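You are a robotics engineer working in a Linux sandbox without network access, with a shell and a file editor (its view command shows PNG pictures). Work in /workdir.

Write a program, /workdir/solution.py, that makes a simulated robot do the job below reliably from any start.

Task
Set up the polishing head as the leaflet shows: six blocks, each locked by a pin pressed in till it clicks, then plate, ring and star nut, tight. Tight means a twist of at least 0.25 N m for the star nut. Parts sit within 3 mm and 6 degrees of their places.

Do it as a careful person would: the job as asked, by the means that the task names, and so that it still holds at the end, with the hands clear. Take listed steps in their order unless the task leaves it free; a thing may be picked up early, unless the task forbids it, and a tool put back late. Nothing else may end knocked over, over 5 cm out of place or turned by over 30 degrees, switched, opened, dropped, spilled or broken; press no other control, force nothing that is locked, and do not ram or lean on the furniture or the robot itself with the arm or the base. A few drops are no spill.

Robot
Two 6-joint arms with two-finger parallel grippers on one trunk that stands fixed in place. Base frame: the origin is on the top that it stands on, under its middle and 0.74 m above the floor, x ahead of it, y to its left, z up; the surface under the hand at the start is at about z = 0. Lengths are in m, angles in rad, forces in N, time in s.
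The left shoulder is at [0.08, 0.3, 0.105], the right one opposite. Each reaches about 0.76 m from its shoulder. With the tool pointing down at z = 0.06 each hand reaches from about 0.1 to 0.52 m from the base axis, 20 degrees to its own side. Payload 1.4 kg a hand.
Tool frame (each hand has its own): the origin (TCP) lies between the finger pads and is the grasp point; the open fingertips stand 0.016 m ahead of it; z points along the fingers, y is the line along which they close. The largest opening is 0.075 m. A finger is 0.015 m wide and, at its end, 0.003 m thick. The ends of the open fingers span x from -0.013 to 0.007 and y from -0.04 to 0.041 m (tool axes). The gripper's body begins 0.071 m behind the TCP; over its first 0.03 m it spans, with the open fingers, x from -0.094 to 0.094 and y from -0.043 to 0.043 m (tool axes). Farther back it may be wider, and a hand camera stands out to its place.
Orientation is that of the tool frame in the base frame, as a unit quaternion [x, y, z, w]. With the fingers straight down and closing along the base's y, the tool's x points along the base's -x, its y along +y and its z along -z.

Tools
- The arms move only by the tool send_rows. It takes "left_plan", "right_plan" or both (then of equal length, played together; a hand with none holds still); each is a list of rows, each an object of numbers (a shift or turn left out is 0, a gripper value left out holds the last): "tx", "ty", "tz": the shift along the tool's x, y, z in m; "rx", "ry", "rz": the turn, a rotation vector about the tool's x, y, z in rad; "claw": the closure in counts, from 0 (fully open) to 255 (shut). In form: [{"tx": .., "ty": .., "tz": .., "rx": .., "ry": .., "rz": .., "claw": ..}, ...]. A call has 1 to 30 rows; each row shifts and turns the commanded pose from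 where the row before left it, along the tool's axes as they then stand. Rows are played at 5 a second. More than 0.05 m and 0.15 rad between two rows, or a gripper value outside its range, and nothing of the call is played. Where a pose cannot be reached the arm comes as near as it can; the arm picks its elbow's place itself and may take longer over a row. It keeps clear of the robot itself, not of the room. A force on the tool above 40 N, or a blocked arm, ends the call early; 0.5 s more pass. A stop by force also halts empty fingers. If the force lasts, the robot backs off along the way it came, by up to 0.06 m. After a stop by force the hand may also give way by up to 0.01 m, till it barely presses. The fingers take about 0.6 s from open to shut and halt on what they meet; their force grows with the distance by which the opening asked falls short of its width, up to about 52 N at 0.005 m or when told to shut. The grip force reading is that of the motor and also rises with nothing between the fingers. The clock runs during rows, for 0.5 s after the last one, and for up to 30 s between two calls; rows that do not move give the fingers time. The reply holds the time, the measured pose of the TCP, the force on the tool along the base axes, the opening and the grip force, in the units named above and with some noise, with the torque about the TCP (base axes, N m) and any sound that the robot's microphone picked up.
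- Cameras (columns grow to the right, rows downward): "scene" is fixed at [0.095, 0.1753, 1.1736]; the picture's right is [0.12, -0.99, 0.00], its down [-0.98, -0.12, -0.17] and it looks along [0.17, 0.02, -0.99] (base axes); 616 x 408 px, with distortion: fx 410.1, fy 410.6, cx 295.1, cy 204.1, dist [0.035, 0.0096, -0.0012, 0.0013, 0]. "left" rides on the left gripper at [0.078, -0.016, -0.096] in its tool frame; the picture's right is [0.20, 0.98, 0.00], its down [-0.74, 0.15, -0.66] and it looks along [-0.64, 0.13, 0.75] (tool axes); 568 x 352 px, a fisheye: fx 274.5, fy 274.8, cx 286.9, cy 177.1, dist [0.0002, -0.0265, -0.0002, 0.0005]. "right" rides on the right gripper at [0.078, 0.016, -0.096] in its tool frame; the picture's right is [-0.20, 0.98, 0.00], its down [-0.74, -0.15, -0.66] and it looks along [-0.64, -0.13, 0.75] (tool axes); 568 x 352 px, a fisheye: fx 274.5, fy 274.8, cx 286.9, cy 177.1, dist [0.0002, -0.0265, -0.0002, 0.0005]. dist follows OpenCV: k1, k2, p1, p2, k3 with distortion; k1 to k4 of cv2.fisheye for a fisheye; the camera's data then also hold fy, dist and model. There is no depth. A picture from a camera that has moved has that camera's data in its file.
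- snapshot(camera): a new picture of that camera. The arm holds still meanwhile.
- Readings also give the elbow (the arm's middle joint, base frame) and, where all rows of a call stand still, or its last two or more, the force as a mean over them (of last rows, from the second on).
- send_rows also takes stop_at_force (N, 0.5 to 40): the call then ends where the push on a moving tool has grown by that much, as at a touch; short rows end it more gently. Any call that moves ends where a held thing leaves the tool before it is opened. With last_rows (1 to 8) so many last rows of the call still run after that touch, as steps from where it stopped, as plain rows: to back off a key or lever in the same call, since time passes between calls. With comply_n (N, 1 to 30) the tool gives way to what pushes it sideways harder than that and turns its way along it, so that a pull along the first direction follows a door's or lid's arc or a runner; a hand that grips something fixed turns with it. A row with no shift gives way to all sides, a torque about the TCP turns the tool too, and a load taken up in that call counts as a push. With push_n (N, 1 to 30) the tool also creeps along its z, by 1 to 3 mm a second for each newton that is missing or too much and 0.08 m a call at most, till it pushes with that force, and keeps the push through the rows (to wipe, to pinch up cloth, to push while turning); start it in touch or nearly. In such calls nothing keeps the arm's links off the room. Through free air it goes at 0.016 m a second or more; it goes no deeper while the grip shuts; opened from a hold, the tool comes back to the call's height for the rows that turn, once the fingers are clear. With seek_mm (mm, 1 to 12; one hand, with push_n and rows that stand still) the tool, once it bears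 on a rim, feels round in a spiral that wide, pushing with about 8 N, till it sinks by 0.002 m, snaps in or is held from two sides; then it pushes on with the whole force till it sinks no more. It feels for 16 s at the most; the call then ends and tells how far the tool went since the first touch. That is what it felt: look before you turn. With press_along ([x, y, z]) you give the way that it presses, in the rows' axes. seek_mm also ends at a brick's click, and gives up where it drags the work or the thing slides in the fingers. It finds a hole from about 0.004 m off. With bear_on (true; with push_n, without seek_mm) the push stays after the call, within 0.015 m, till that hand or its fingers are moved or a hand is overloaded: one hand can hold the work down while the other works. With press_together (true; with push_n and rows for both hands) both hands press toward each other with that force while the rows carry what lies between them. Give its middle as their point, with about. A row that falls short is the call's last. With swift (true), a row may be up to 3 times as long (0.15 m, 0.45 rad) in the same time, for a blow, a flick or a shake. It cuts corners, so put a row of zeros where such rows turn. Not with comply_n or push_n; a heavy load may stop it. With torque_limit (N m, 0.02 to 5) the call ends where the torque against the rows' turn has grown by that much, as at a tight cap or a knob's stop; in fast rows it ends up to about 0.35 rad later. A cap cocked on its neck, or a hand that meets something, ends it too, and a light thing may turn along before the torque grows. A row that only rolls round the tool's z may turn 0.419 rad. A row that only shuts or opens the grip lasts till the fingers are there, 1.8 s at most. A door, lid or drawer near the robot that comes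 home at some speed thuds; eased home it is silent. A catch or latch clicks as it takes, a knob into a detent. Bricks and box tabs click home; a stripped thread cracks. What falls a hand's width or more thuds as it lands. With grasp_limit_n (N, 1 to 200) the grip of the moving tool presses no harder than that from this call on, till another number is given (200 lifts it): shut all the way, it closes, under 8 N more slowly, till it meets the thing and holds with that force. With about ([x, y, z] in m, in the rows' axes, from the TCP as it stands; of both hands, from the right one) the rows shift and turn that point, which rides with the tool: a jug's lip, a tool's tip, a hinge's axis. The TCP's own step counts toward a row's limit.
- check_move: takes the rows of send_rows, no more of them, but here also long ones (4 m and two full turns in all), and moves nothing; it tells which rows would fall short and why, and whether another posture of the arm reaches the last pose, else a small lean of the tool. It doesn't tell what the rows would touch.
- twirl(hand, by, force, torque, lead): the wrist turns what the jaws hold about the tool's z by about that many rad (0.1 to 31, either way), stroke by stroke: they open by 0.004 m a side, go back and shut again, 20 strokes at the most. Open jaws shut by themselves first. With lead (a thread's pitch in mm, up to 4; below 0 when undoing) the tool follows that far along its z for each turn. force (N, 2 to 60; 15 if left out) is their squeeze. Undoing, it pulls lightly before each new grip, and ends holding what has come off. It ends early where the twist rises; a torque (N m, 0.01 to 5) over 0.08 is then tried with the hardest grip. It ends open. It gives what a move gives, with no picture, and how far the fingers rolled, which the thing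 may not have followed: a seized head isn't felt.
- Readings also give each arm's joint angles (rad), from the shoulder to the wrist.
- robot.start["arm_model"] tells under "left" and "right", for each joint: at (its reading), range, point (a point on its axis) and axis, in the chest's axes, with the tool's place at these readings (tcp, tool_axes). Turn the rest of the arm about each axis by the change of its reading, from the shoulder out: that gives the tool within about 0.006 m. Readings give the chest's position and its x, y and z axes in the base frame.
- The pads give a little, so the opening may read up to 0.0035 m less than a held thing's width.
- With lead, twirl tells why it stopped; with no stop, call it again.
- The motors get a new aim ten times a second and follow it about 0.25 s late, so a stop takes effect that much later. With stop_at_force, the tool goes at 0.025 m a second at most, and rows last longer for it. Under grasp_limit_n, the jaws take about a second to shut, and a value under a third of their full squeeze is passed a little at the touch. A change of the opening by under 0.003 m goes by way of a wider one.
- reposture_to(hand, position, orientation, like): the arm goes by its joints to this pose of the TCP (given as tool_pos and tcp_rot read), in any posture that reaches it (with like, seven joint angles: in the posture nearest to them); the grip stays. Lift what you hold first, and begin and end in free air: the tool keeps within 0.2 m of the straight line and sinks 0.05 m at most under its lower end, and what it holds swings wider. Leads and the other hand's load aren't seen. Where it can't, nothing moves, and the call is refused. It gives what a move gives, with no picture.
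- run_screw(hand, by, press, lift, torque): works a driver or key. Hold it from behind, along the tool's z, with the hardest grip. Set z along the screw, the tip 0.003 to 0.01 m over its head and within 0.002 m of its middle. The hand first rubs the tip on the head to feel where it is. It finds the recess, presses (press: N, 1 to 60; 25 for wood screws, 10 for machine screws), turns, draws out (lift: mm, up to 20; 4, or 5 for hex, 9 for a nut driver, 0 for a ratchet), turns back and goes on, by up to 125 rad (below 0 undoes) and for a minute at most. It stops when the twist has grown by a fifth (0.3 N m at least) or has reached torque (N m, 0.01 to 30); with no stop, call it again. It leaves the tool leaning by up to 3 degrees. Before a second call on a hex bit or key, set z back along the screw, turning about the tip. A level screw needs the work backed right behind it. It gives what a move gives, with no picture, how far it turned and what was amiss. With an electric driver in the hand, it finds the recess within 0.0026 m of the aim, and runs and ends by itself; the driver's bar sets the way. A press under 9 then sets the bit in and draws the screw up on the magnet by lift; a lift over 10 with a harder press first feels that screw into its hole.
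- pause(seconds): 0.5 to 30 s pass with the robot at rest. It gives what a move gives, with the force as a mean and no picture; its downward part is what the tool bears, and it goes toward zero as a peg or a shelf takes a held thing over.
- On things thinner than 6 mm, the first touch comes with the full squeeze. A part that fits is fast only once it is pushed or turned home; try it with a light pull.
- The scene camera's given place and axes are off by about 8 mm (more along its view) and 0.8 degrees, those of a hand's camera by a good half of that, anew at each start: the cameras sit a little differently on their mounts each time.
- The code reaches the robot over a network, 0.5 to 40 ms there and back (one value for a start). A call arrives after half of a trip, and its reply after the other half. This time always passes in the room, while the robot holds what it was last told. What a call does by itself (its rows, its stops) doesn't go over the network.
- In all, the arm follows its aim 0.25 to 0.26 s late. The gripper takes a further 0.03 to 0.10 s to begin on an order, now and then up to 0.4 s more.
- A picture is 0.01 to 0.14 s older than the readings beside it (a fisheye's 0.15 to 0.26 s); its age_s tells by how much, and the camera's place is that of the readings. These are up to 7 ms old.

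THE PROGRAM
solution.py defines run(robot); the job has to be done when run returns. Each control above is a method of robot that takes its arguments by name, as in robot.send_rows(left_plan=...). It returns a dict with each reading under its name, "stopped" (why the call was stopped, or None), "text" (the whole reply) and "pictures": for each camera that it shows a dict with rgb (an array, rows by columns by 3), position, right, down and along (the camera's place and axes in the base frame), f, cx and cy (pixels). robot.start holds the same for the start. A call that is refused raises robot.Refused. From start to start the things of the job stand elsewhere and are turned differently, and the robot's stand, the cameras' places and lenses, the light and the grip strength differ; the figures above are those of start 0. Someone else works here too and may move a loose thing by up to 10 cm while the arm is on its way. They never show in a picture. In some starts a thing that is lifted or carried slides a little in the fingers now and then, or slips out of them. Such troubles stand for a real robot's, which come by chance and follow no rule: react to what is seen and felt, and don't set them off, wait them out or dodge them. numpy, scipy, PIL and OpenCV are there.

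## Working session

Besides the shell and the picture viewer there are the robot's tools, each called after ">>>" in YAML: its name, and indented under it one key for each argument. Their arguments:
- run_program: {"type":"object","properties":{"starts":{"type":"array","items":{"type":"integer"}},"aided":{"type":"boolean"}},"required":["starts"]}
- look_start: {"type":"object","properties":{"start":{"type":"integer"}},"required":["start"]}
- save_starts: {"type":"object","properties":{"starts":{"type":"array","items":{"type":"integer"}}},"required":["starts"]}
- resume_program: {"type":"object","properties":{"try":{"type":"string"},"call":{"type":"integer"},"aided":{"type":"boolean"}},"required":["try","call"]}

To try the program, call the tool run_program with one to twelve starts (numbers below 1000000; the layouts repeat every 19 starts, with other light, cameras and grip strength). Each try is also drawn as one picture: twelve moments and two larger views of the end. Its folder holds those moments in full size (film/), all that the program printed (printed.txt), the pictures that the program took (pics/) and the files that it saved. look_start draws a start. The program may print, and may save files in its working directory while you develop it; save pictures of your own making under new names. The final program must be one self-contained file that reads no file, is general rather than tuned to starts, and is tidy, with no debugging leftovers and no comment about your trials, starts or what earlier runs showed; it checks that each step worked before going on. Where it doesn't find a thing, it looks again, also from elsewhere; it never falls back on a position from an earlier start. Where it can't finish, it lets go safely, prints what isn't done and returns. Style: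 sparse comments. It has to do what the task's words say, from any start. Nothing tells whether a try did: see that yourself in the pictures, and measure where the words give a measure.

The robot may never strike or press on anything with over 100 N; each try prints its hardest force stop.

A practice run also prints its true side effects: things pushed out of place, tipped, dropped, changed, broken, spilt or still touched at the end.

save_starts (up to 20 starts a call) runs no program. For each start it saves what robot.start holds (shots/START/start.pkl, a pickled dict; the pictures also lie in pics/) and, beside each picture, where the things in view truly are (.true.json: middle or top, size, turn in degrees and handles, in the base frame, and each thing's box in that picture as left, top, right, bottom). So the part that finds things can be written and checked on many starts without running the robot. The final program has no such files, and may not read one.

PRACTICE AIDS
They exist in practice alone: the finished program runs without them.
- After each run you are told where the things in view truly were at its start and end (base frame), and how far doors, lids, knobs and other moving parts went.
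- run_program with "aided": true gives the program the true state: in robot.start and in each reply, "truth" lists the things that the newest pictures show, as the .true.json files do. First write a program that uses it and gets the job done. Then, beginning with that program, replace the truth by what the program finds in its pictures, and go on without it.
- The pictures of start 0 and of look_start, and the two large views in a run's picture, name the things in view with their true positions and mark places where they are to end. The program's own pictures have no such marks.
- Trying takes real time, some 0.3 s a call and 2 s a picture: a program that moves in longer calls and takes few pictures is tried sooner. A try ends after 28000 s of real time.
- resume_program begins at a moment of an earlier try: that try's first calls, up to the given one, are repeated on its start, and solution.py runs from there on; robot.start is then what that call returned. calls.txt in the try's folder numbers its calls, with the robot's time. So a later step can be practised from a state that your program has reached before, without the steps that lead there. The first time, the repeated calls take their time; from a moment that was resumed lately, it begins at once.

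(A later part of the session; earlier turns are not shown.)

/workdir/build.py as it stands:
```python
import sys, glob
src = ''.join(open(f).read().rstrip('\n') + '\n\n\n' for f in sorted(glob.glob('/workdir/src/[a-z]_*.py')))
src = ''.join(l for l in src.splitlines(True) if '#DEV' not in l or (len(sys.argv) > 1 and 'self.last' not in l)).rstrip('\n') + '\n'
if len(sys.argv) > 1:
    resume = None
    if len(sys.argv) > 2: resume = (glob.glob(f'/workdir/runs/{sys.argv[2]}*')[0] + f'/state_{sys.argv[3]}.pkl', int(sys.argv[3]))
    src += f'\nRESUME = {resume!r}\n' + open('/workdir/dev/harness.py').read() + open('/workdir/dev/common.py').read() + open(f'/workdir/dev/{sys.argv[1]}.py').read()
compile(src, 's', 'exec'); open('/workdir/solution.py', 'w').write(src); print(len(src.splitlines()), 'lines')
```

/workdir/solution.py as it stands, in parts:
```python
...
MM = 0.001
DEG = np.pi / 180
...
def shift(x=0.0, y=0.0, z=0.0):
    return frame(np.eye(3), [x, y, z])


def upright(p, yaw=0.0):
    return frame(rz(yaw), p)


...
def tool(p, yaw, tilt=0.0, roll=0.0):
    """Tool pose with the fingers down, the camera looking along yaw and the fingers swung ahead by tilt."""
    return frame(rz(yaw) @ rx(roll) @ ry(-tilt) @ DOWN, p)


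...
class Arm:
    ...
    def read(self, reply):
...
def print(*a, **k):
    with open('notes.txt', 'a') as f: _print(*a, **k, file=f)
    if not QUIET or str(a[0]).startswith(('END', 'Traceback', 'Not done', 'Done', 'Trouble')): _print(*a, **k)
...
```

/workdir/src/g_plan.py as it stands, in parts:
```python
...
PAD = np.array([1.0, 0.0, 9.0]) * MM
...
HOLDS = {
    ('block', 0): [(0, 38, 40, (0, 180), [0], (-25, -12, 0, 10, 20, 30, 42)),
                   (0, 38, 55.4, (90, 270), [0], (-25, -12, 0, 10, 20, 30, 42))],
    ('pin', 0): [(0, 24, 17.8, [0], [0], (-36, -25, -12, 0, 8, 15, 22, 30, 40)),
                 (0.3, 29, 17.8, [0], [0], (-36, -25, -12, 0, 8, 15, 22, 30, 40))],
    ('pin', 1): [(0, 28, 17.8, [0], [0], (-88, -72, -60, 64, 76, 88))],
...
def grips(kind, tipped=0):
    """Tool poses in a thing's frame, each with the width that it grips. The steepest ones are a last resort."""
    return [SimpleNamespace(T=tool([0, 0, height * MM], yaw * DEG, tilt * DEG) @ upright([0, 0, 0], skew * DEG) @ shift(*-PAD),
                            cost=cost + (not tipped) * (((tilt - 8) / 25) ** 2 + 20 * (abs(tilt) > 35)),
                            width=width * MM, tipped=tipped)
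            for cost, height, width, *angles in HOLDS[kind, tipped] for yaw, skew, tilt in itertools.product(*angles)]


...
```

```bash
cd /workdir; ls; echo; cat dev/o1.txt | tail -60; echo; cat runs/051_start55/notes.txt | tail -40; ps aux | grep python | head
```

```text
build.py
dev
pics
runs
shots
sol_039.py
sol_045.py
solution.py
src
src_031
src_035
src_037
src_039
src_040
src_045
start0
v

2 25s blL20:0.2/12 blL10:0.6/12 blL20:0.1/12 blL20:0.2/11 blL10:0.2/12 blL20:0.2/12 piR100>relay(0.18,-0.46) piR88>relay(0.22,0.18) piL15:1.5/7 piR8:1.6/6 piR0:1.4/5 piR22:3.6/4 piR8:0.8/8 piR0:2.3/5 plR15:0.4/8 riR15:0.8/5 nuR8:1.7/4
0 13s blL10:0.3/12 blL10:0.6/8 blL10:0.2/12 blL10:0.4/8 blL10:0.2/12 blL10:0.1/12 piR30:3.8/1 piL15:2.4/7 piR12:1.0/8 piL15:0.9/7 piL8:0.8/10 piL0:0.5/9 plR30:0.8/7 riR30:1.0/5 nuR15>relay(0.16,0.02) nuL8:1.5/4
1 13s blL10:0.5/12 blL20:0.2/11 blL10:0.3/12 blL10:0.4/8 blL10:0.2/12 blL25>relay(0.34,0.44) blL10:0.4/8 piL12:2.5/4 piL15:2.7/7 piR12:1.2/8 piL15:1.2/7 piL8:0.8/10 piL0:0.6/9 plR0>relay(0.16,-0.08) plL15:0.3/8 riR30:1.4/5 nuR15>relay(0.20,0.02) nuL8:1.5/4
3 13s blL10:0.2/12 blL10:0.2/12 blL10:0.2/12 blL10:0.3/12 blL10:0.3/12 blL10:0.1/12 piL12:2.4/4 piL15:2.4/7 piL15:0.8/7 piR12:1.2/6 piL15:0.8/7 piL0:0.5/9 plL22:0.3/8 riR30:1.2/5 nuR8>relay(0.18,-0.02) nuL0:1.2/5
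4 15s blL10:0.4/12 blL10:0.4/12 blL20:0.2/11 blL10:0.4/8 blL10:0.2/12 blL20:0.1/12 piL22:3.5/4 piL15:2.8/7 piL30:1.9/5 piR12:1.2/8 piR30:1.0/5 piL25:0.9/7 plL22:0.3/8 riR15>relay(0.22,0.00) riL15:0.8/5 nuR15>relay(0.22,0.00) nuL8:1.7/4
5 13s blL10:0.5/12 blL30:0.1/12 blL10:0.2/12 blL10:0.4/8 blL10:0.3/12 blL20:0.1/12 piL15:3.0/7 piL30:3.2/3 piR12:1.2/8 piL15:1.3/7 piL8:0.8/10 piL0:0.5/9 plL30:0.5/7 riR30:1.1/5 nuR8>relay(0.20,-0.02) nuL8:1.5/4
6 14s blL10:0.3/12 blL20:0.2/11 blL20:0.2/12 blL10:0.2/12 blL10:0.3/12 blL10:0.2/12 piR12:1.8/6 piR30:1.1/5 piR0:2.4/5 piL15:0.9/7 piL15:1.2/7 plR22:0.5/8 riR22:0.9/5 nuR22:2.7/3
7 13s blL10:0.3/12 blL10:0.3/12 blL10:0.4/8 blL10:0.5/8 blL20:0.1/12 blL10:0.4/12 piL22:3.4/4 piR12:2.0/6 piR0:1.7/5 piL15:1.1/7 piL8:1.0/8 piL0:0.5/9 plR22:0.6/8 riR22:1.0/5 nuR30:2.9/3
8 14s blL10:0.3/12 blL30:0.2/12 blL10:0.3/12 blL10:0.4/8 blL10:0.3/12 blL12>relay(0.28,0.52) blL10:0.3/12 piL22:3.3/4 piR12:3.0/6 piL15:1.4/7 piR0:1.9/5 piL15:1.5/7 piL0:0.6/9 plR22:1.0/8 riR22:1.2/5 nuR30:3.3/3
9 14s blL10:0.3/12 blL20:0.2/11 blL10:0.2/12 blL10:0.4/8 blL10:0.3/12 blL10:0.1/12 piR12:3.7/4 piR12:2.8/6 piR12:1.1/6 piL8:0.8/10 piL15:0.7/7 piL15:0.9/7 plR22:0.6/8 riR22:1.0/5 nuR22:3.0/3
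10 14s blL20:0.6/12 blL20:0.6/12 blL20:0.3/11 blL20:0.2/12 blL10:0.6/12 blL20:0.6/12 piL30:3.9/1 piR15:2.7/7 piL8:1.4/8 piL30:1.4/5 piR0:0.8/9 piR0:0.8/9 plR15:0.4/8 riR15:0.8/5 nuR8:1.8/4
11 12s blL20:0.4/12 blL20:0.4/12 blL10:0.6/12 blL20:0.2/12 blL10:0.5/8 blL20:0.2/11 piR25:3.4/4 piL22:4.0/4 piR12:1.3/8 piR0:1.1/9 piL30:1.7/5 piR30:1.0/5 plR22:0.5/8 riR22:1.0/5 nuR22:2.8/3
12 13s blL10:0.4/12 blL20:0.2/11 blL10:0.4/12 blL10:0.3/8 blL20:0.1/12 blL10:0.3/8 piL15:2.6/6 piR12:1.8/8 piL12:1.1/6 piL0:0.9/9 piL15:0.7/7 piR30:0.8/5 plR30:1.3/5 riR30:1.1/5 nuR8>relay(0.22,-0.02) nuL8:1.6/4
13 11s blL0:1.4/12 blL10:0.8/12 blL20:0.1/12 blL10:0.1/12 blL10:0.1/12 blL42>relay(0.36,0.50) blL10:0.3/8 piL12:1.6/6 piL0:1.1/9 piL15:0.8/7 piL15:0.7/7 piL0:0.6/9 piL8:0.5/8 plL22:0.4/8 riL22:0.9/5 nuL15:1.9/3
14 14s blL20:0.2/12 blL10:0.2/12 blL10:0.2/12 blL10:0.2/12 blL10:0.2/12 blL10:0.1/12 piL12:2.6/4 piL15:1.2/7 piR12:1.1/6 piL8:0.6/10 piL15:0.6/7 piL15:0.6/7 plR30:0.6/7 riR22:1.4/5 nuR30:4.8/3
15 13s blL10:0.3/12 blL20:0.2/11 blL10:0.2/12 blL20:0.2/12 blL10:0.2/12 blL10:0.2/12 piL12:2.3/4 piL15:2.5/7 piL15:1.1/7 piL15:0.8/7 piL8:0.8/10 piL0:0.5/9 plL22:0.3/8 riR30:1.4/5 nuR15>relay(0.20,0.02) nuL0:1.4/5
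16 16s blL10:0.5/12 blL20:0.5/12 blR20:0.2/12 blL20:0.7/12 blL10:0.7/8 blL20:0.2/11 piR15:2.7/6 piR12:1.3/6 piR8:1.3/6 piR15:0.9/7 piL0:0.7/9 piR0:0.6/9 plR15:0.3/8 riR15:0.8/5 nuR8:1.6/4
17 14s blL25:0.6/12 blL20:0.2/11 blL10:0.2/12 blL10:0.3/12 blL10:0.3/12 blL10:0.1/12 piL12:2.6/4 piL15:2.4/7 piR12:1.1/6 piL8:0.7/10 piL15:0.9/7 piL8:0.8/8 plR22:0.7/8 riR22:1.0/5 nuR30:3.2/3
18 14s blL30:0.3/12 blL10:0.4/8 blL10:0.2/12 blL10:0.2/12 blL10:0.3/12 blL10:0.1/12 piL12:2.9/4 piL15:2.5/6 piL8:0.6/10 piL15:1.0/7 piL15:0.7/7 piL15:0.6/7 plL30:0.5/7 riR30:1.1/5 nuR8>relay(0.18,0.00) nuL0:1.2/5

   refit 0.9824561403508771 56
   grip miss [-0.5 -0.3 -0.3  0.   0.1 -0.3] gap 12.0
   width 0.0166
   set down: lowest point of the hand 15.737268085222695
   set down 0.026 0.0 True
  [251] look right 0.2s pi14:0.56/1! ri15:1.00/1 nu16:0.89/1 ho12:0.91/2 pl13:0.92/0!
  [259] look right 0.1s pi14:0.90/1 ri15:0.76/2 nu16:0.89/1 ho12:1.00/2
  [261] look right 0.1s pi14:0.89/0 ri15:0.73/2 nu16:0.92/2 ho12:0.99/1
   creep [2.01 3.37 0.01]
   caught 0.0166
  [265] look right 0.1s pi14:0.94/0 ri15:0.73/0 nu16:0.89/1 ho12:0.97/1
  [267] look right 0.1s pi14:0.90/0 ri15:0.71/1 nu16:0.88/1 ho12:0.99/1
   creep [ 0.24 -0.03 -0.01]
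CHECKPOINT 267  t=1758.2
MOVE pin 267 1758.2 [ 0.32 -0.27  0.  ] right 1 tilt 25 0.0178
   two orders [280, 281]
  [270] look right 0.2s pi14:0.94/1 nu16:0.93/0 ho12:0.95/1 pl13:0.90/1 bl1:0.89/0 bl9:0.59/0! bl7:0.12/0!
  [275] look right 0.1s pi14:1.00/1 nu16:0.95/0 ho12:0.93/2 pl13:0.96/1 pi2:0.50/0!
   grip miss [ 1.1  0.2  1.   0.1 -0.3  0.2] gap 12.0
   width 0.0165
  [283] look right 0.2s he0:0.83/1 pi14:0.86/1 bl3:0.69/2 bl4:0.83/0 bl1:0.87/1 pi2:0.96/0 bl9:0.86/1 bl7:0.90/0 ho12:1.00/2
  [288] look right 0.1s he0:0.84/1 pi14:0.83/0 bl3:0.80/2 bl1:0.84/2 pi2:0.73/0 bl9:0.77/1 ho12:1.00/2
     hover 1786.3 [ 6.8  3.9 15.1  0.  -0.3 -0.1]
  [290] look right 0.2s he0:0.85/1 pi14:0.89/1 bl3:0.78/1 bl4:0.87/0 bl1:0.83/2 pi2:0.86/0 bl9:0.79/1 bl7:0.82/0! ho12:1.00/1
     seen 1788.9 [-3.6 -0.6  7.3  0.2 13.4  0.3]
     settled 1790.4 [-2.6  0.2  5.1  0.4 12.9  0.2]
     down 1791.9 [-3.4 -0.3 -0.7 -0.5 12.9 -0.2]
     slid 1793.2 [ 0.7 -0.1 -2.5 -0.  13.1  0.3]
     upright 1795.9 [-1.3 -0.5 -4.1  0.  -0.3 -0.1]
  [295] look right 0.1s he0:0.77/1 pi14:0.89/0 bl3:0.81/2 bl1:0.81/1 pi2:0.81/0 bl9:0.59/0! ho12:1.00/1
     seen 1795.9 [ 0.1  0.1 -4.   0.  -0.2 -0.3]
  [297] look right 0.1s he0:0.80/1 pi14:0.89/0 bl3:0.84/2 bl1:0.82/1 pi2:0.67/0 bl9:0.56/0! ho12:1.00/1
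     lowered 1797.6 [ 0.1  0.2 -4.   0.1  0.4  0.1]
  [298] send_rows: heard: snap
     pressed 15 f18 1799.8 [-0.8  1.4 -7.1  0.4  0.5 -0.2]
  [303] look right 0.2s he0:0.78/1 pi14:0.92/1 bl3:0.87/2 bl4:0.82/0 bl1:0.86/1 pi2:0.88/0 bl9:0.88/1 bl7:0.87/0! pl13:1.00/1! ho12:1.00/0
   seated pin [ -0.4   0.2  -0.5   2.9  -0.9 143.6] (True, 36)
CHECKPOINT 303  t=1804.2
Not done: fitting the clamp plate, fitting the water ring, fitting the star nut, tightening the star nut.
END calls 305 sim 1809.9 real 226 waiting 220
agent     2907  0.0  0.0   4320  2616 ?        S    13:53   0:00 grep python
```

```bash
cd /workdir; diff -r src_045 src | head -200
```

```text
diff -r src_045/e_arm.py src/e_arm.py
3c3
< OPEN = 0.075
---
> OPEN, BERTH = 0.075, 0.01
28c28
<         self.q, self.snapped = None, False
---
>         self.q, self.snapped, self.berth = None, False, BERTH
diff -r src_045/g_plan.py src/g_plan.py
12a13,26
> # Cost, height and width (mm), yaws, skews and tilts (degrees) of the grips on each kind.
> # Those of class 1 can set a lying pin up; those of class 2 can only lay a tipped one down somewhere else.
> HOLDS = {
>     ('block', 0): [(0, 38, 40, (0, 180), [0], (-25, -12, 0, 10, 20, 30, 42)),
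>                    (0, 38, 55.4, (90, 270), [0], (-25, -12, 0, 10, 20, 30, 42))],
>     ('pin', 0): [(0, 24, 17.8, [0], [0], (-36, -25, -12, 0, 8, 15, 22, 30, 40)),
>                  (0.3, 29, 17.8, [0], [0], (-36, -25, -12, 0, 8, 15, 22, 30, 40))],
>     ('pin', 1): [(0, 28, 17.8, [0], [0], (-88, -72, -60, 64, 76, 88))],
>     ('pin', 2): [(12, 10.4, 27, [0], [0], (-146, -138, -130, -115, -100, 100, 115, 134, 142)),
>                  (14, 30, 19.5, [0], (-20, 20), (-72, -60, 64, 76)), (16, 16.75, 34.5, [0], (-90, 90), [102.5])],
>     ('plate', 0): [(0, 12.5, 36, [0], [0], (0, 8, 15, 22, 30, 40))],
>     ('ring', 0): [(0, 10, 40, [0], [0], (-12, 0, 8, 15, 22, 30, 40))],
>     ('nut', 0): [(0, 10.5, 37.8, [0], [0], (0, 8, 15, 22, 30, 40))],
> }
55,72c69,73
<     """Tool poses in a thing's frame, each with the width that it grips. The steepest ones are a last resort.
< 
<     A pin that is tipped over is held by its knob from the side (1) or by its flange from beyond (2)."""
<     def cost(tilt, rank):
<         return 12 * (tipped - 1) if tipped else ((tilt - 8) / 25) ** 2 + 20 * (abs(tilt) > 35) + 0.3 * rank
< 
<     heights, holds, tilts = {
<         ('block', 0): ([38], [(0, 40), (90, 55.4), (180, 40), (270, 55.4)], (-25, -12, 0, 10, 20, 30, 42)),
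<         ('pin', 0): ([24, 29], [(0, 17.8)], (-36, -25, -12, 0, 8, 15, 22, 30, 40)),
<         ('pin', 1): ([28], [(0, 17.8)], (-88, -72, -60, 64, 76, 88)),
<         ('pin', 2): ([10.4], [(0, 27)], (-146, -138, -130, -115, -100, 100, 115, 134, 142)),
<         ('plate', 0): ([12.5], [(0, 36)], (0, 8, 15, 22, 30, 40)),
<         ('ring', 0): ([10], [(0, 40)], (-12, 0, 8, 15, 22, 30, 40)),
<         ('nut', 0): ([10.5], [(0, 37.8)], (0, 8, 15, 22, 30, 40)),
<     }[kind, tipped]
<     return [SimpleNamespace(T=tool([0, 0, height * MM], yaw * DEG, tilt * DEG) @ shift(*-PAD), width=width * MM,
<                             tipped=tipped, cost=cost(tilt, rank))
<             for rank, height in enumerate(heights) for yaw, width in holds for tilt in tilts]
---
>     """Tool poses in a thing's frame, each with the width that it grips. The steepest ones are a last resort."""
>     return [SimpleNamespace(T=tool([0, 0, height * MM], yaw * DEG, tilt * DEG) @ upright([0, 0, 0], skew * DEG) @ shift(*-PAD),
>                             cost=cost + (not tipped) * (((tilt - 8) / 25) ** 2 + 20 * (abs(tilt) > 35)),
>                             width=width * MM, tipped=tipped)
>             for cost, height, width, *angles in HOLDS[kind, tipped] for yaw, skew, tilt in itertools.product(*angles)]
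76c77
<     """Room between the hand and the robot's bases, pole and parked arm, both as read and as it truly stands."""
---
>     """Room between the hand and the robot itself, both as read and as it truly stands."""
80,81c81,82
<     gaps = []
<     for pose, slack in ((T, 0.0), (fk(arm.true_joints(q), arm.hand), 0.008)):
---
>     gaps, berth = [], arm.berth
>     for pose, slack in ((T, 0.0), (fk(arm.true_joints(q), arm.hand), 0.004 + 0.4 * berth)):
83,85c84,89
<         gaps.append(slack + np.min([np.hypot(x - 0.06, abs(y) - 0.3) - 0.074 + np.maximum(z - 0.15, 0),
<                                     np.hypot(x, y) - np.where(z < 0.07, 0.068, 0.055),
<                                     np.hypot(x - 0.095, y + 0.32 * SIDE[arm.hand]) - 0.1 + np.maximum(0.16 - z, 0)]))
---
>         along = np.clip(abs(y) - 0.3, -0.08, 0.08)
>         foot = np.maximum(np.hypot(x - 0.06, abs(y) - 0.3 - along) - 0.053 + 0.2 * abs(along), z - 0.058) - 0.3 * berth
>         shoulder = np.hypot(x - 0.06, abs(y) - 0.3) - 0.064 + np.maximum(z - 0.15, 0) - berth
>         pole = np.hypot(x, y) - np.where(z < 0.07, 0.058 + berth, 0.03 + 2.5 * berth)
>         parked = np.hypot(x - 0.095, y + 0.32 * SIDE[arm.hand]) - 0.09 + np.maximum(0.16 - z, 0) - berth
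>         gaps.append(slack + np.min([foot, shoulder, pole, parked]))
diff -r src_045/k_run.py src/k_run.py
3,7c3,6
< # Postures of the left arm that show the table: four look down, four look ahead.
< VIEWPOINTS = np.array([[[-45, -2, 92, 80, 25, -90], [0, -2, 92, 80, 25, -90],
<                         [0, -2, 92, 80, -25, 90], [35, -2, 92, 80, -25, 90]],
<                        [[-60, -10, 100, 82, 0, 0], [-20, -10, 100, 82, 0, 0],
<                         [20, -10, 100, 82, 0, 0], [50, -14, 105, 82, 0, 30]]]) * DEG
---
> # Postures of the left arm (degrees) that look down at the table, at the arm's own foot, and ahead.
> VIEWPOINTS = [[[-45, -2, 92, 80, 25, -90], [0, -2, 92, 80, 25, -90], [0, -2, 92, 80, -25, 90], [35, -2, 92, 80, -25, 90]],
>               [[-45, -15, 115, 82, -20, 30]],
>               [[-60, -10, 100, 82, 0, 0], [-20, -10, 100, 82, 0, 0], [20, -10, 100, 82, 0, 0], [50, -14, 105, 82, 0, 30]]]
37c36
<         views = [(arm, mirrored(q, arm.hand)) for group in VIEWPOINTS for arm in self.arms for q in group]
---
>         views = [(arm, mirrored(q, arm.hand)) for group in VIEWPOINTS for arm in self.arms for q in np.radians(group)]
53a53,60
>     def choose(self, kind, berth):
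>         """The next move for which the hands give the robot itself that berth."""
>         for arm in self.arms:
>             if arm.berth < berth and arm in self.hands.busy:
>                 self.hands.go(arm)
>             arm.berth = berth
>         return self.planner.next_move(kind)
> 
58c65
<         move = self.planner.next_move(kind)
---
>         move = self.choose(kind, BERTH) or self.choose(kind, 0.0)
```

```bash
cd /workdir; python3 build.py; awk 'length>125{print FILENAME": "FNR": "length}' solution.py; wc -l solution.py; grep -n "DEV\|open(\|pickle\|note(" solution.py | head; cat src/k_run.py; sed -n 60,100p src/g_plan.py
```

```text
1964 lines
solution.py: 1057: 127
1964 solution.py
# ---------------------------------------------------------------- the job

# Postures of the left arm (degrees) that look down at the table, at the arm's own foot, and ahead.
VIEWPOINTS = [[[-45, -2, 92, 80, 25, -90], [0, -2, 92, 80, 25, -90], [0, -2, 92, 80, -25, 90], [35, -2, 92, 80, -25, 90]],
              [[-45, -15, 115, 82, -20, 30]],
              [[-60, -10, 100, 82, 0, 0], [-20, -10, 100, 82, 0, 0], [20, -10, 100, 82, 0, 0], [50, -14, 105, 82, 0, 30]]]
PARTS = {'block': 'blocks', 'pin': 'lock pins', 'plate': 'clamp plate', 'ring': 'water ring', 'nut': 'star nut'}
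PATIENCE = 16


class Job:
    def __init__(self, robot):
        self.scene = Scene(robot)
        self.hands, self.calibrated = Hands(self.scene), set()
        self.planner, self.arms = self.hands.planner, list(self.scene.arms.values())
        for arm in self.arms:
            arm.resume()

    def calibrate(self, arm):
        """Looks at the head in three postures, which shows how the arm and its camera truly stand."""
        self.calibrated.add(arm)
        outward = (self.scene.head.pose[:3, 3] - arm_base(arm.hand))[:2]
        x, y = arm_base(arm.hand)[:2] + min(np.linalg.norm(outward) - 0.04, 0.36) * unit(outward)
        for turn, height, tilt in ((0, 0.2, 0.2), (0.7, 0.16, 0.2), (-0.7, 0.16, 0.1)):
            self.hands.travel(arm, tool([x, y, height], np.arctan2(outward[1], outward[0]) + turn, tilt))
            self.scene.look(arm)

    def survey(self, kinds):
        """Looks from one viewpoint after another till none of these kinds is missing."""
        def remoteness(view):
            arm, q = view
            camera = fk(q, arm.hand) @ arm.camera.T
            middle = camera[:3, 3] - camera[:3, 2] * camera[2, 3] / camera[2, 2]
            return np.linalg.norm(middle - self.scene.lost[-1]) + 0.1 * (arm not in self.hands.busy)

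        views = [(arm, mirrored(q, arm.hand)) for group in VIEWPOINTS for arm in self.arms for q in np.radians(group)]
        for arm, q in sorted(views, key=remoteness) if self.scene.lost else views:
            if not any(self.scene.lacks(kind) for kind in kinds):
                break
            if self.scene.head and arm not in self.calibrated:
                self.calibrate(arm)
            self.hands.move(arm, q)
            review(self.scene, arm)
        self.scene.lost.clear()

    def find_all(self):
        self.survey(WANTED)
        for arm in self.arms:
            if self.scene.head and arm not in self.calibrated:
                self.calibrate(arm)
        return self.scene.head is not None

    def choose(self, kind, berth):
        """The next move for which the hands give the robot itself that berth."""
        for arm in self.arms:
            if arm.berth < berth and arm in self.hands.busy:
                self.hands.go(arm)
            arm.berth = berth
        return self.planner.next_move(kind)

    def place_next(self, kind):
        """Moves one more thing of that kind; true once all of them are in their places."""
        if self.scene.lost or not any(thing.kind == kind and thing.place is None for thing in self.scene.things):
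            self.survey([other for other in WANTED if other != 'holder'])
        move = self.choose(kind, BERTH) or self.choose(kind, 0.0)
        if move is None:
            self.planner.barred.clear()
            for thing in self.scene.loose(kind):
                self.scene.forget(thing)
            raise Trouble(f'no {kind} is found that can be put in place')
        print('MOVE', kind, self.scene.robot.n, self.scene.robot.t, move.thing.pose[:3, 3], move.arm.hand, move.place, 'tilt', round(lean_of(move.grip.T @ frame(DOWN, [0, 0, 0])) / DEG), move.grip.width)  #DEV
        self.hands.take(move.arm, move.thing, move.grip)
        if move.spot is not None:
            self.hands.set_down(move.arm, move.spot)
        else:
            self.insert(move.arm, move.place)
            self.hands.let_go(move.arm, self.scene.head)
            self.confirm(move.arm, move.thing, move.place)
        return sum(thing.kind == kind and thing.place is not None for thing in self.scene.things) == WANTED[kind]

    def insert(self, arm, place):
        """Tries to fit the held thing, a little to either side if need be, and then with the hand turned another way."""
        kind, arm.snapped = arm.held.kind, False
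        for _ in range(3):
            try:
                if any(Fitting(self.hands, arm, place).run(aside) for aside in (0, 0, 1.5, -1.5)):
                    return
            except Blocked as trouble:
                if kind == 'pin' and arm.snapped:
                    return
                print(f'Trouble: {trouble}.')
            print('Trouble: stance barred')  #DEV
            self.planner.barred.append(self.hands.tried)
        raise Trouble(f'the {kind} does not go in')

    def confirm(self, arm, thing, place):
        """Checks from above that a thing sits in its place. For a pin its click has shown that, for the nut the pull."""
        seat = places(thing.kind)[place]
        if thing.kind in ('pin', 'nut'):
            thing.place = place
        self.hands.go(arm)
        thing.loosen(spread(1, 1, 2, 2))
        fit = self.scene.look(arm).get(thing)
        off = inv(seat) @ thing.T
        print('   seated', thing.kind, vec(untwist(off)), fit and (fit.good, fit.seen))  #DEV
        askew = np.linalg.norm(off[:3, 3]) > (3 if thing.kind == 'block' else 5) * MM or lean_of(off) > 4 * DEG
        if thing.place is None and fit and (fit.gone or askew):
            raise Trouble(f'the {thing.kind} does not sit in its place')
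        thing.place = place
        if thing.kind != 'nut':
            thing.put(seat, spread(0.5, 0.3, 0.3, 0.7), self.scene.head)

    def tighten(self):
        nut = next(thing for thing in self.scene.things if thing.kind == 'nut')
        options = [(found.cost + grip.cost, arm, grip) for arm, grip in self.planner.hands('nut')
                   if (found := self.planner.taking(arm, nut, grip))]
        if not options:
            self.planner.barred.clear()
            raise Trouble('no room to turn the nut')
        _, arm, grip = min(options, key=lambda option: option[0])
        self.hands.take(arm, nut, grip)
        tight = Tightening(self.hands, arm, nut, grip).run()
        self.hands.let_go(arm, self.scene.head, 0.02)
        return tight

    def free_hands(self):
        """Gets rid of what a hand still holds, without dropping it."""
        for arm in self.arms:
            thing = arm.held
            if thing and thing.place is not None:
                self.hands.let_go(arm, self.scene.head)
            elif arm.dropped:
                arm.held = None
                thing.attach(None)
                self.scene.forget(thing)
            elif thing and np.linalg.norm((thing.pose - arm.found_at)[:3, 3]) < 2 * MM:
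                self.hands.let_go(arm)
                self.scene.lay(thing, thing.pose)
            elif thing:
                holds = TURNS.get(thing.kind, ANY_TURN) @ inv(thing.T)
                hold = min(holds, key=lambda T: np.linalg.norm(untwist(inv(T) @ arm.grip.T)))
                easiest = min(grips(thing.kind), key=lambda grip: grip.cost)
                as_held = SimpleNamespace(T=hold, width=arm.width, tipped=arm.grip.tipped)
                move = self.planner.relay(thing, [(arm, as_held)], [(arm, easiest)])
                self.hands.set_down(arm, move.spot if move else arm.found_at)

    def finish(self):
        for arm in self.arms:
            self.hands.park(arm)
        return True

    def persist(self, step):
        """Repeats a step till it reports that it is through, getting over troubles on the way."""
        troubles = 0
        for _ in range(4 * PATIENCE):
            checkpoint(self.scene.robot, self)  #DEV
            try:
                self.free_hands()
                if step():
                    return True
            except Trouble as trouble:
                print(f'Trouble: {trouble}.')
                if self.hands.tried:
                    self.planner.barred.append(self.hands.tried)
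                troubles += 1
                if troubles == PATIENCE:
                    break
            self.hands.tried = None
        return False

    def run(self):
        steps = {'finding the head': self.find_all}
        for kind, name in PARTS.items():
            steps['fitting the ' + name] = functools.partial(self.place_next, kind)
        steps['tightening the star nut'] = self.tighten
        left = list(steps)
        left = left[getattr(self, 'stage', 0):]  #DEV
        while left and self.persist(steps[left[0]]):
            left.pop(0)
            self.stage = len(steps) - len(left)  #DEV
            if self.stage == LAST_STAGE: break  #DEV
        if not self.persist(self.finish):
            for arm in self.arms:
                with contextlib.suppress(Trouble):
                    if arm.held:
                        self.hands.abandon(arm)
                    self.hands.go(arm)
        print('Not done: ' + ', '.join(left) + '.' if left else 'Done: the polishing head is set up.')


def run(robot):
    Job(robot).run()
    """Two poses through which a thing comes to the place `at`, where it ends turned as `pose`."""
    if kind == 'block':
        return pose @ toe_down(22, 17, 14), pose @ toe_down(0, 2, 12)
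    hover = shift(8 * MM * (kind == 'pin'), 0, mouth(kind) + (30 if kind == 'plate' else 14) * MM)
    return at @ hover @ inv(at) @ pose, pose @ at_mouth(kind, heading, -2, 0, -1)


@functools.cache
def grips(kind, tipped=0):
    """Tool poses in a thing's frame, each with the width that it grips. The steepest ones are a last resort."""
    return [SimpleNamespace(T=tool([0, 0, height * MM], yaw * DEG, tilt * DEG) @ upright([0, 0, 0], skew * DEG) @ shift(*-PAD),
                            cost=cost + (not tipped) * (((tilt - 8) / 25) ** 2 + 20 * (abs(tilt) > 35)),
                            width=width * MM, tipped=tipped)
            for cost, height, width, *angles in HOLDS[kind, tipped] for yaw, skew, tilt in itertools.product(*angles)]


def body_gap(arm, q, width):
    """Room between the hand and the robot itself, both as read and as it truly stands."""
    T = fk(q, arm.hand)
    if min(np.hypot(T[0, 3] - 0.06, abs(T[1, 3]) - 0.3), np.hypot(*T[:2, 3])) > 0.31:
        return 0.1
    gaps, berth = [], arm.berth
    for pose, slack in ((T, 0.0), (fk(arm.true_joints(q), arm.hand), 0.004 + 0.4 * berth)):
        x, y, z = apply(pose, hand_points(arm.hand, round(width, 3))[::2]).T
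        along = np.clip(abs(y) - 0.3, -0.08, 0.08)
        foot = np.maximum(np.hypot(x - 0.06, abs(y) - 0.3 - along) - 0.053 + 0.2 * abs(along), z - 0.058) - 0.3 * berth
        shoulder = np.hypot(x - 0.06, abs(y) - 0.3) - 0.064 + np.maximum(z - 0.15, 0) - berth
        pole = np.hypot(x, y) - np.where(z < 0.07, 0.058 + berth, 0.03 + 2.5 * berth)
        parked = np.hypot(x - 0.095, y + 0.32 * SIDE[arm.hand]) - 0.09 + np.maximum(0.16 - z, 0) - berth
        gaps.append(slack + np.min([foot, shoulder, pole, parked]))
    return min(gaps)


def strain(arm, T):
    """How awkward the arm's posture is for tool poses; infinite where it cannot take them."""
    q = arm.joints_for(T)
    room = np.minimum(q - LOW, HIGH - q)
    room[..., 2] = np.minimum(ELBOW_FOLDED - q[..., 2], (q[..., 2] - ELBOW_BEND - 12 * DEG) / 2)
    cost = 3 * np.exp(-room / (6 * DEG)).sum(-1) + 0.15 * q[..., 5] ** 2 + q[..., 4] ** 2
    return np.where(room.min(-1) > 2.5 * DEG, cost, np.inf)
```

```bash
cd /workdir; python3 - <<'E'
p='src/g_plan.py'
s=open(p).read()
old=s[s.index('    return [SimpleNamespace(T=tool([0, 0, height * MM], yaw * DEG, tilt * DEG) @ upright'):s.index('def body_gap')]
new='''    return [SimpleNamespace(
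        T=tool([0, 0, height * MM], yaw * DEG, tilt * DEG) @ upright([0, 0, 0], skew * DEG) @ shift(*-PAD),
        cost=cost + (not tipped) * (((tilt - 8) / 25) ** 2 + 20 * (abs(tilt) > 35)), width=width * MM, tipped=tipped)
        for cost, height, width, *angles in HOLDS[kind, tipped] for yaw, skew, tilt in itertools.product(*angles)]


'''
s=s.replace(old,new)
open(p,'w').write(s)
E
python3 build.py; awk 'length>125{print FILENAME": "FNR": "length}' solution.py; python3 -c "import solution; print(len(solution.grips('pin',2)))"; python3 -m pyflakes solution.py 2>&1 | head; cp solution.py sol_052.py; cp -r src src_052; grep -n "#" solution.py | head -60
```

```text
1964 lines
19
python3.13: No module named pyflakes
19:# ---------------------------------------------------------------- poses
113:# ---------------------------------------------------------------- arm kinematics
165:# ---------------------------------------------------------------- pictures
167:# Weights on red, green and blue that are high inside a surface of that finish and low around it.
368:# ---------------------------------------------------------------- shapes (given in mm)
373:# On the table a pin stands on its peg, leans on peg and flange, lies on flange and knob, or is upended on its knob.
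425:# One finger, level by level from its tip: z, back edge, inner face and outer face. Its front edge is straight.
477:# ---------------------------------------------------------------- what is known, and how well
575:# ---------------------------------------------------------------- the arms
806:# ---------------------------------------------------------------- keeping track of the things
988:# ---------------------------------------------------------------- grips and ways
1000:# Cost, height and width (mm), yaws, skews and tilts (degrees) of the grips on each kind.
1001:# Those of class 1 can set a lying pin up; those of class 2 can only lay a tipped one down somewhere else.
1305:# ---------------------------------------------------------------- finding the things
1308:# Height and radius of the patch that each kind shows from above (mm), and the turns to try (degrees).
1433:# ---------------------------------------------------------------- handling
1617:# ---------------------------------------------------------------- fitting
1780:# ---------------------------------------------------------------- the job
1782:# Postures of the left arm (degrees) that look down at the table, at the arm's own foot, and ahead.
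```

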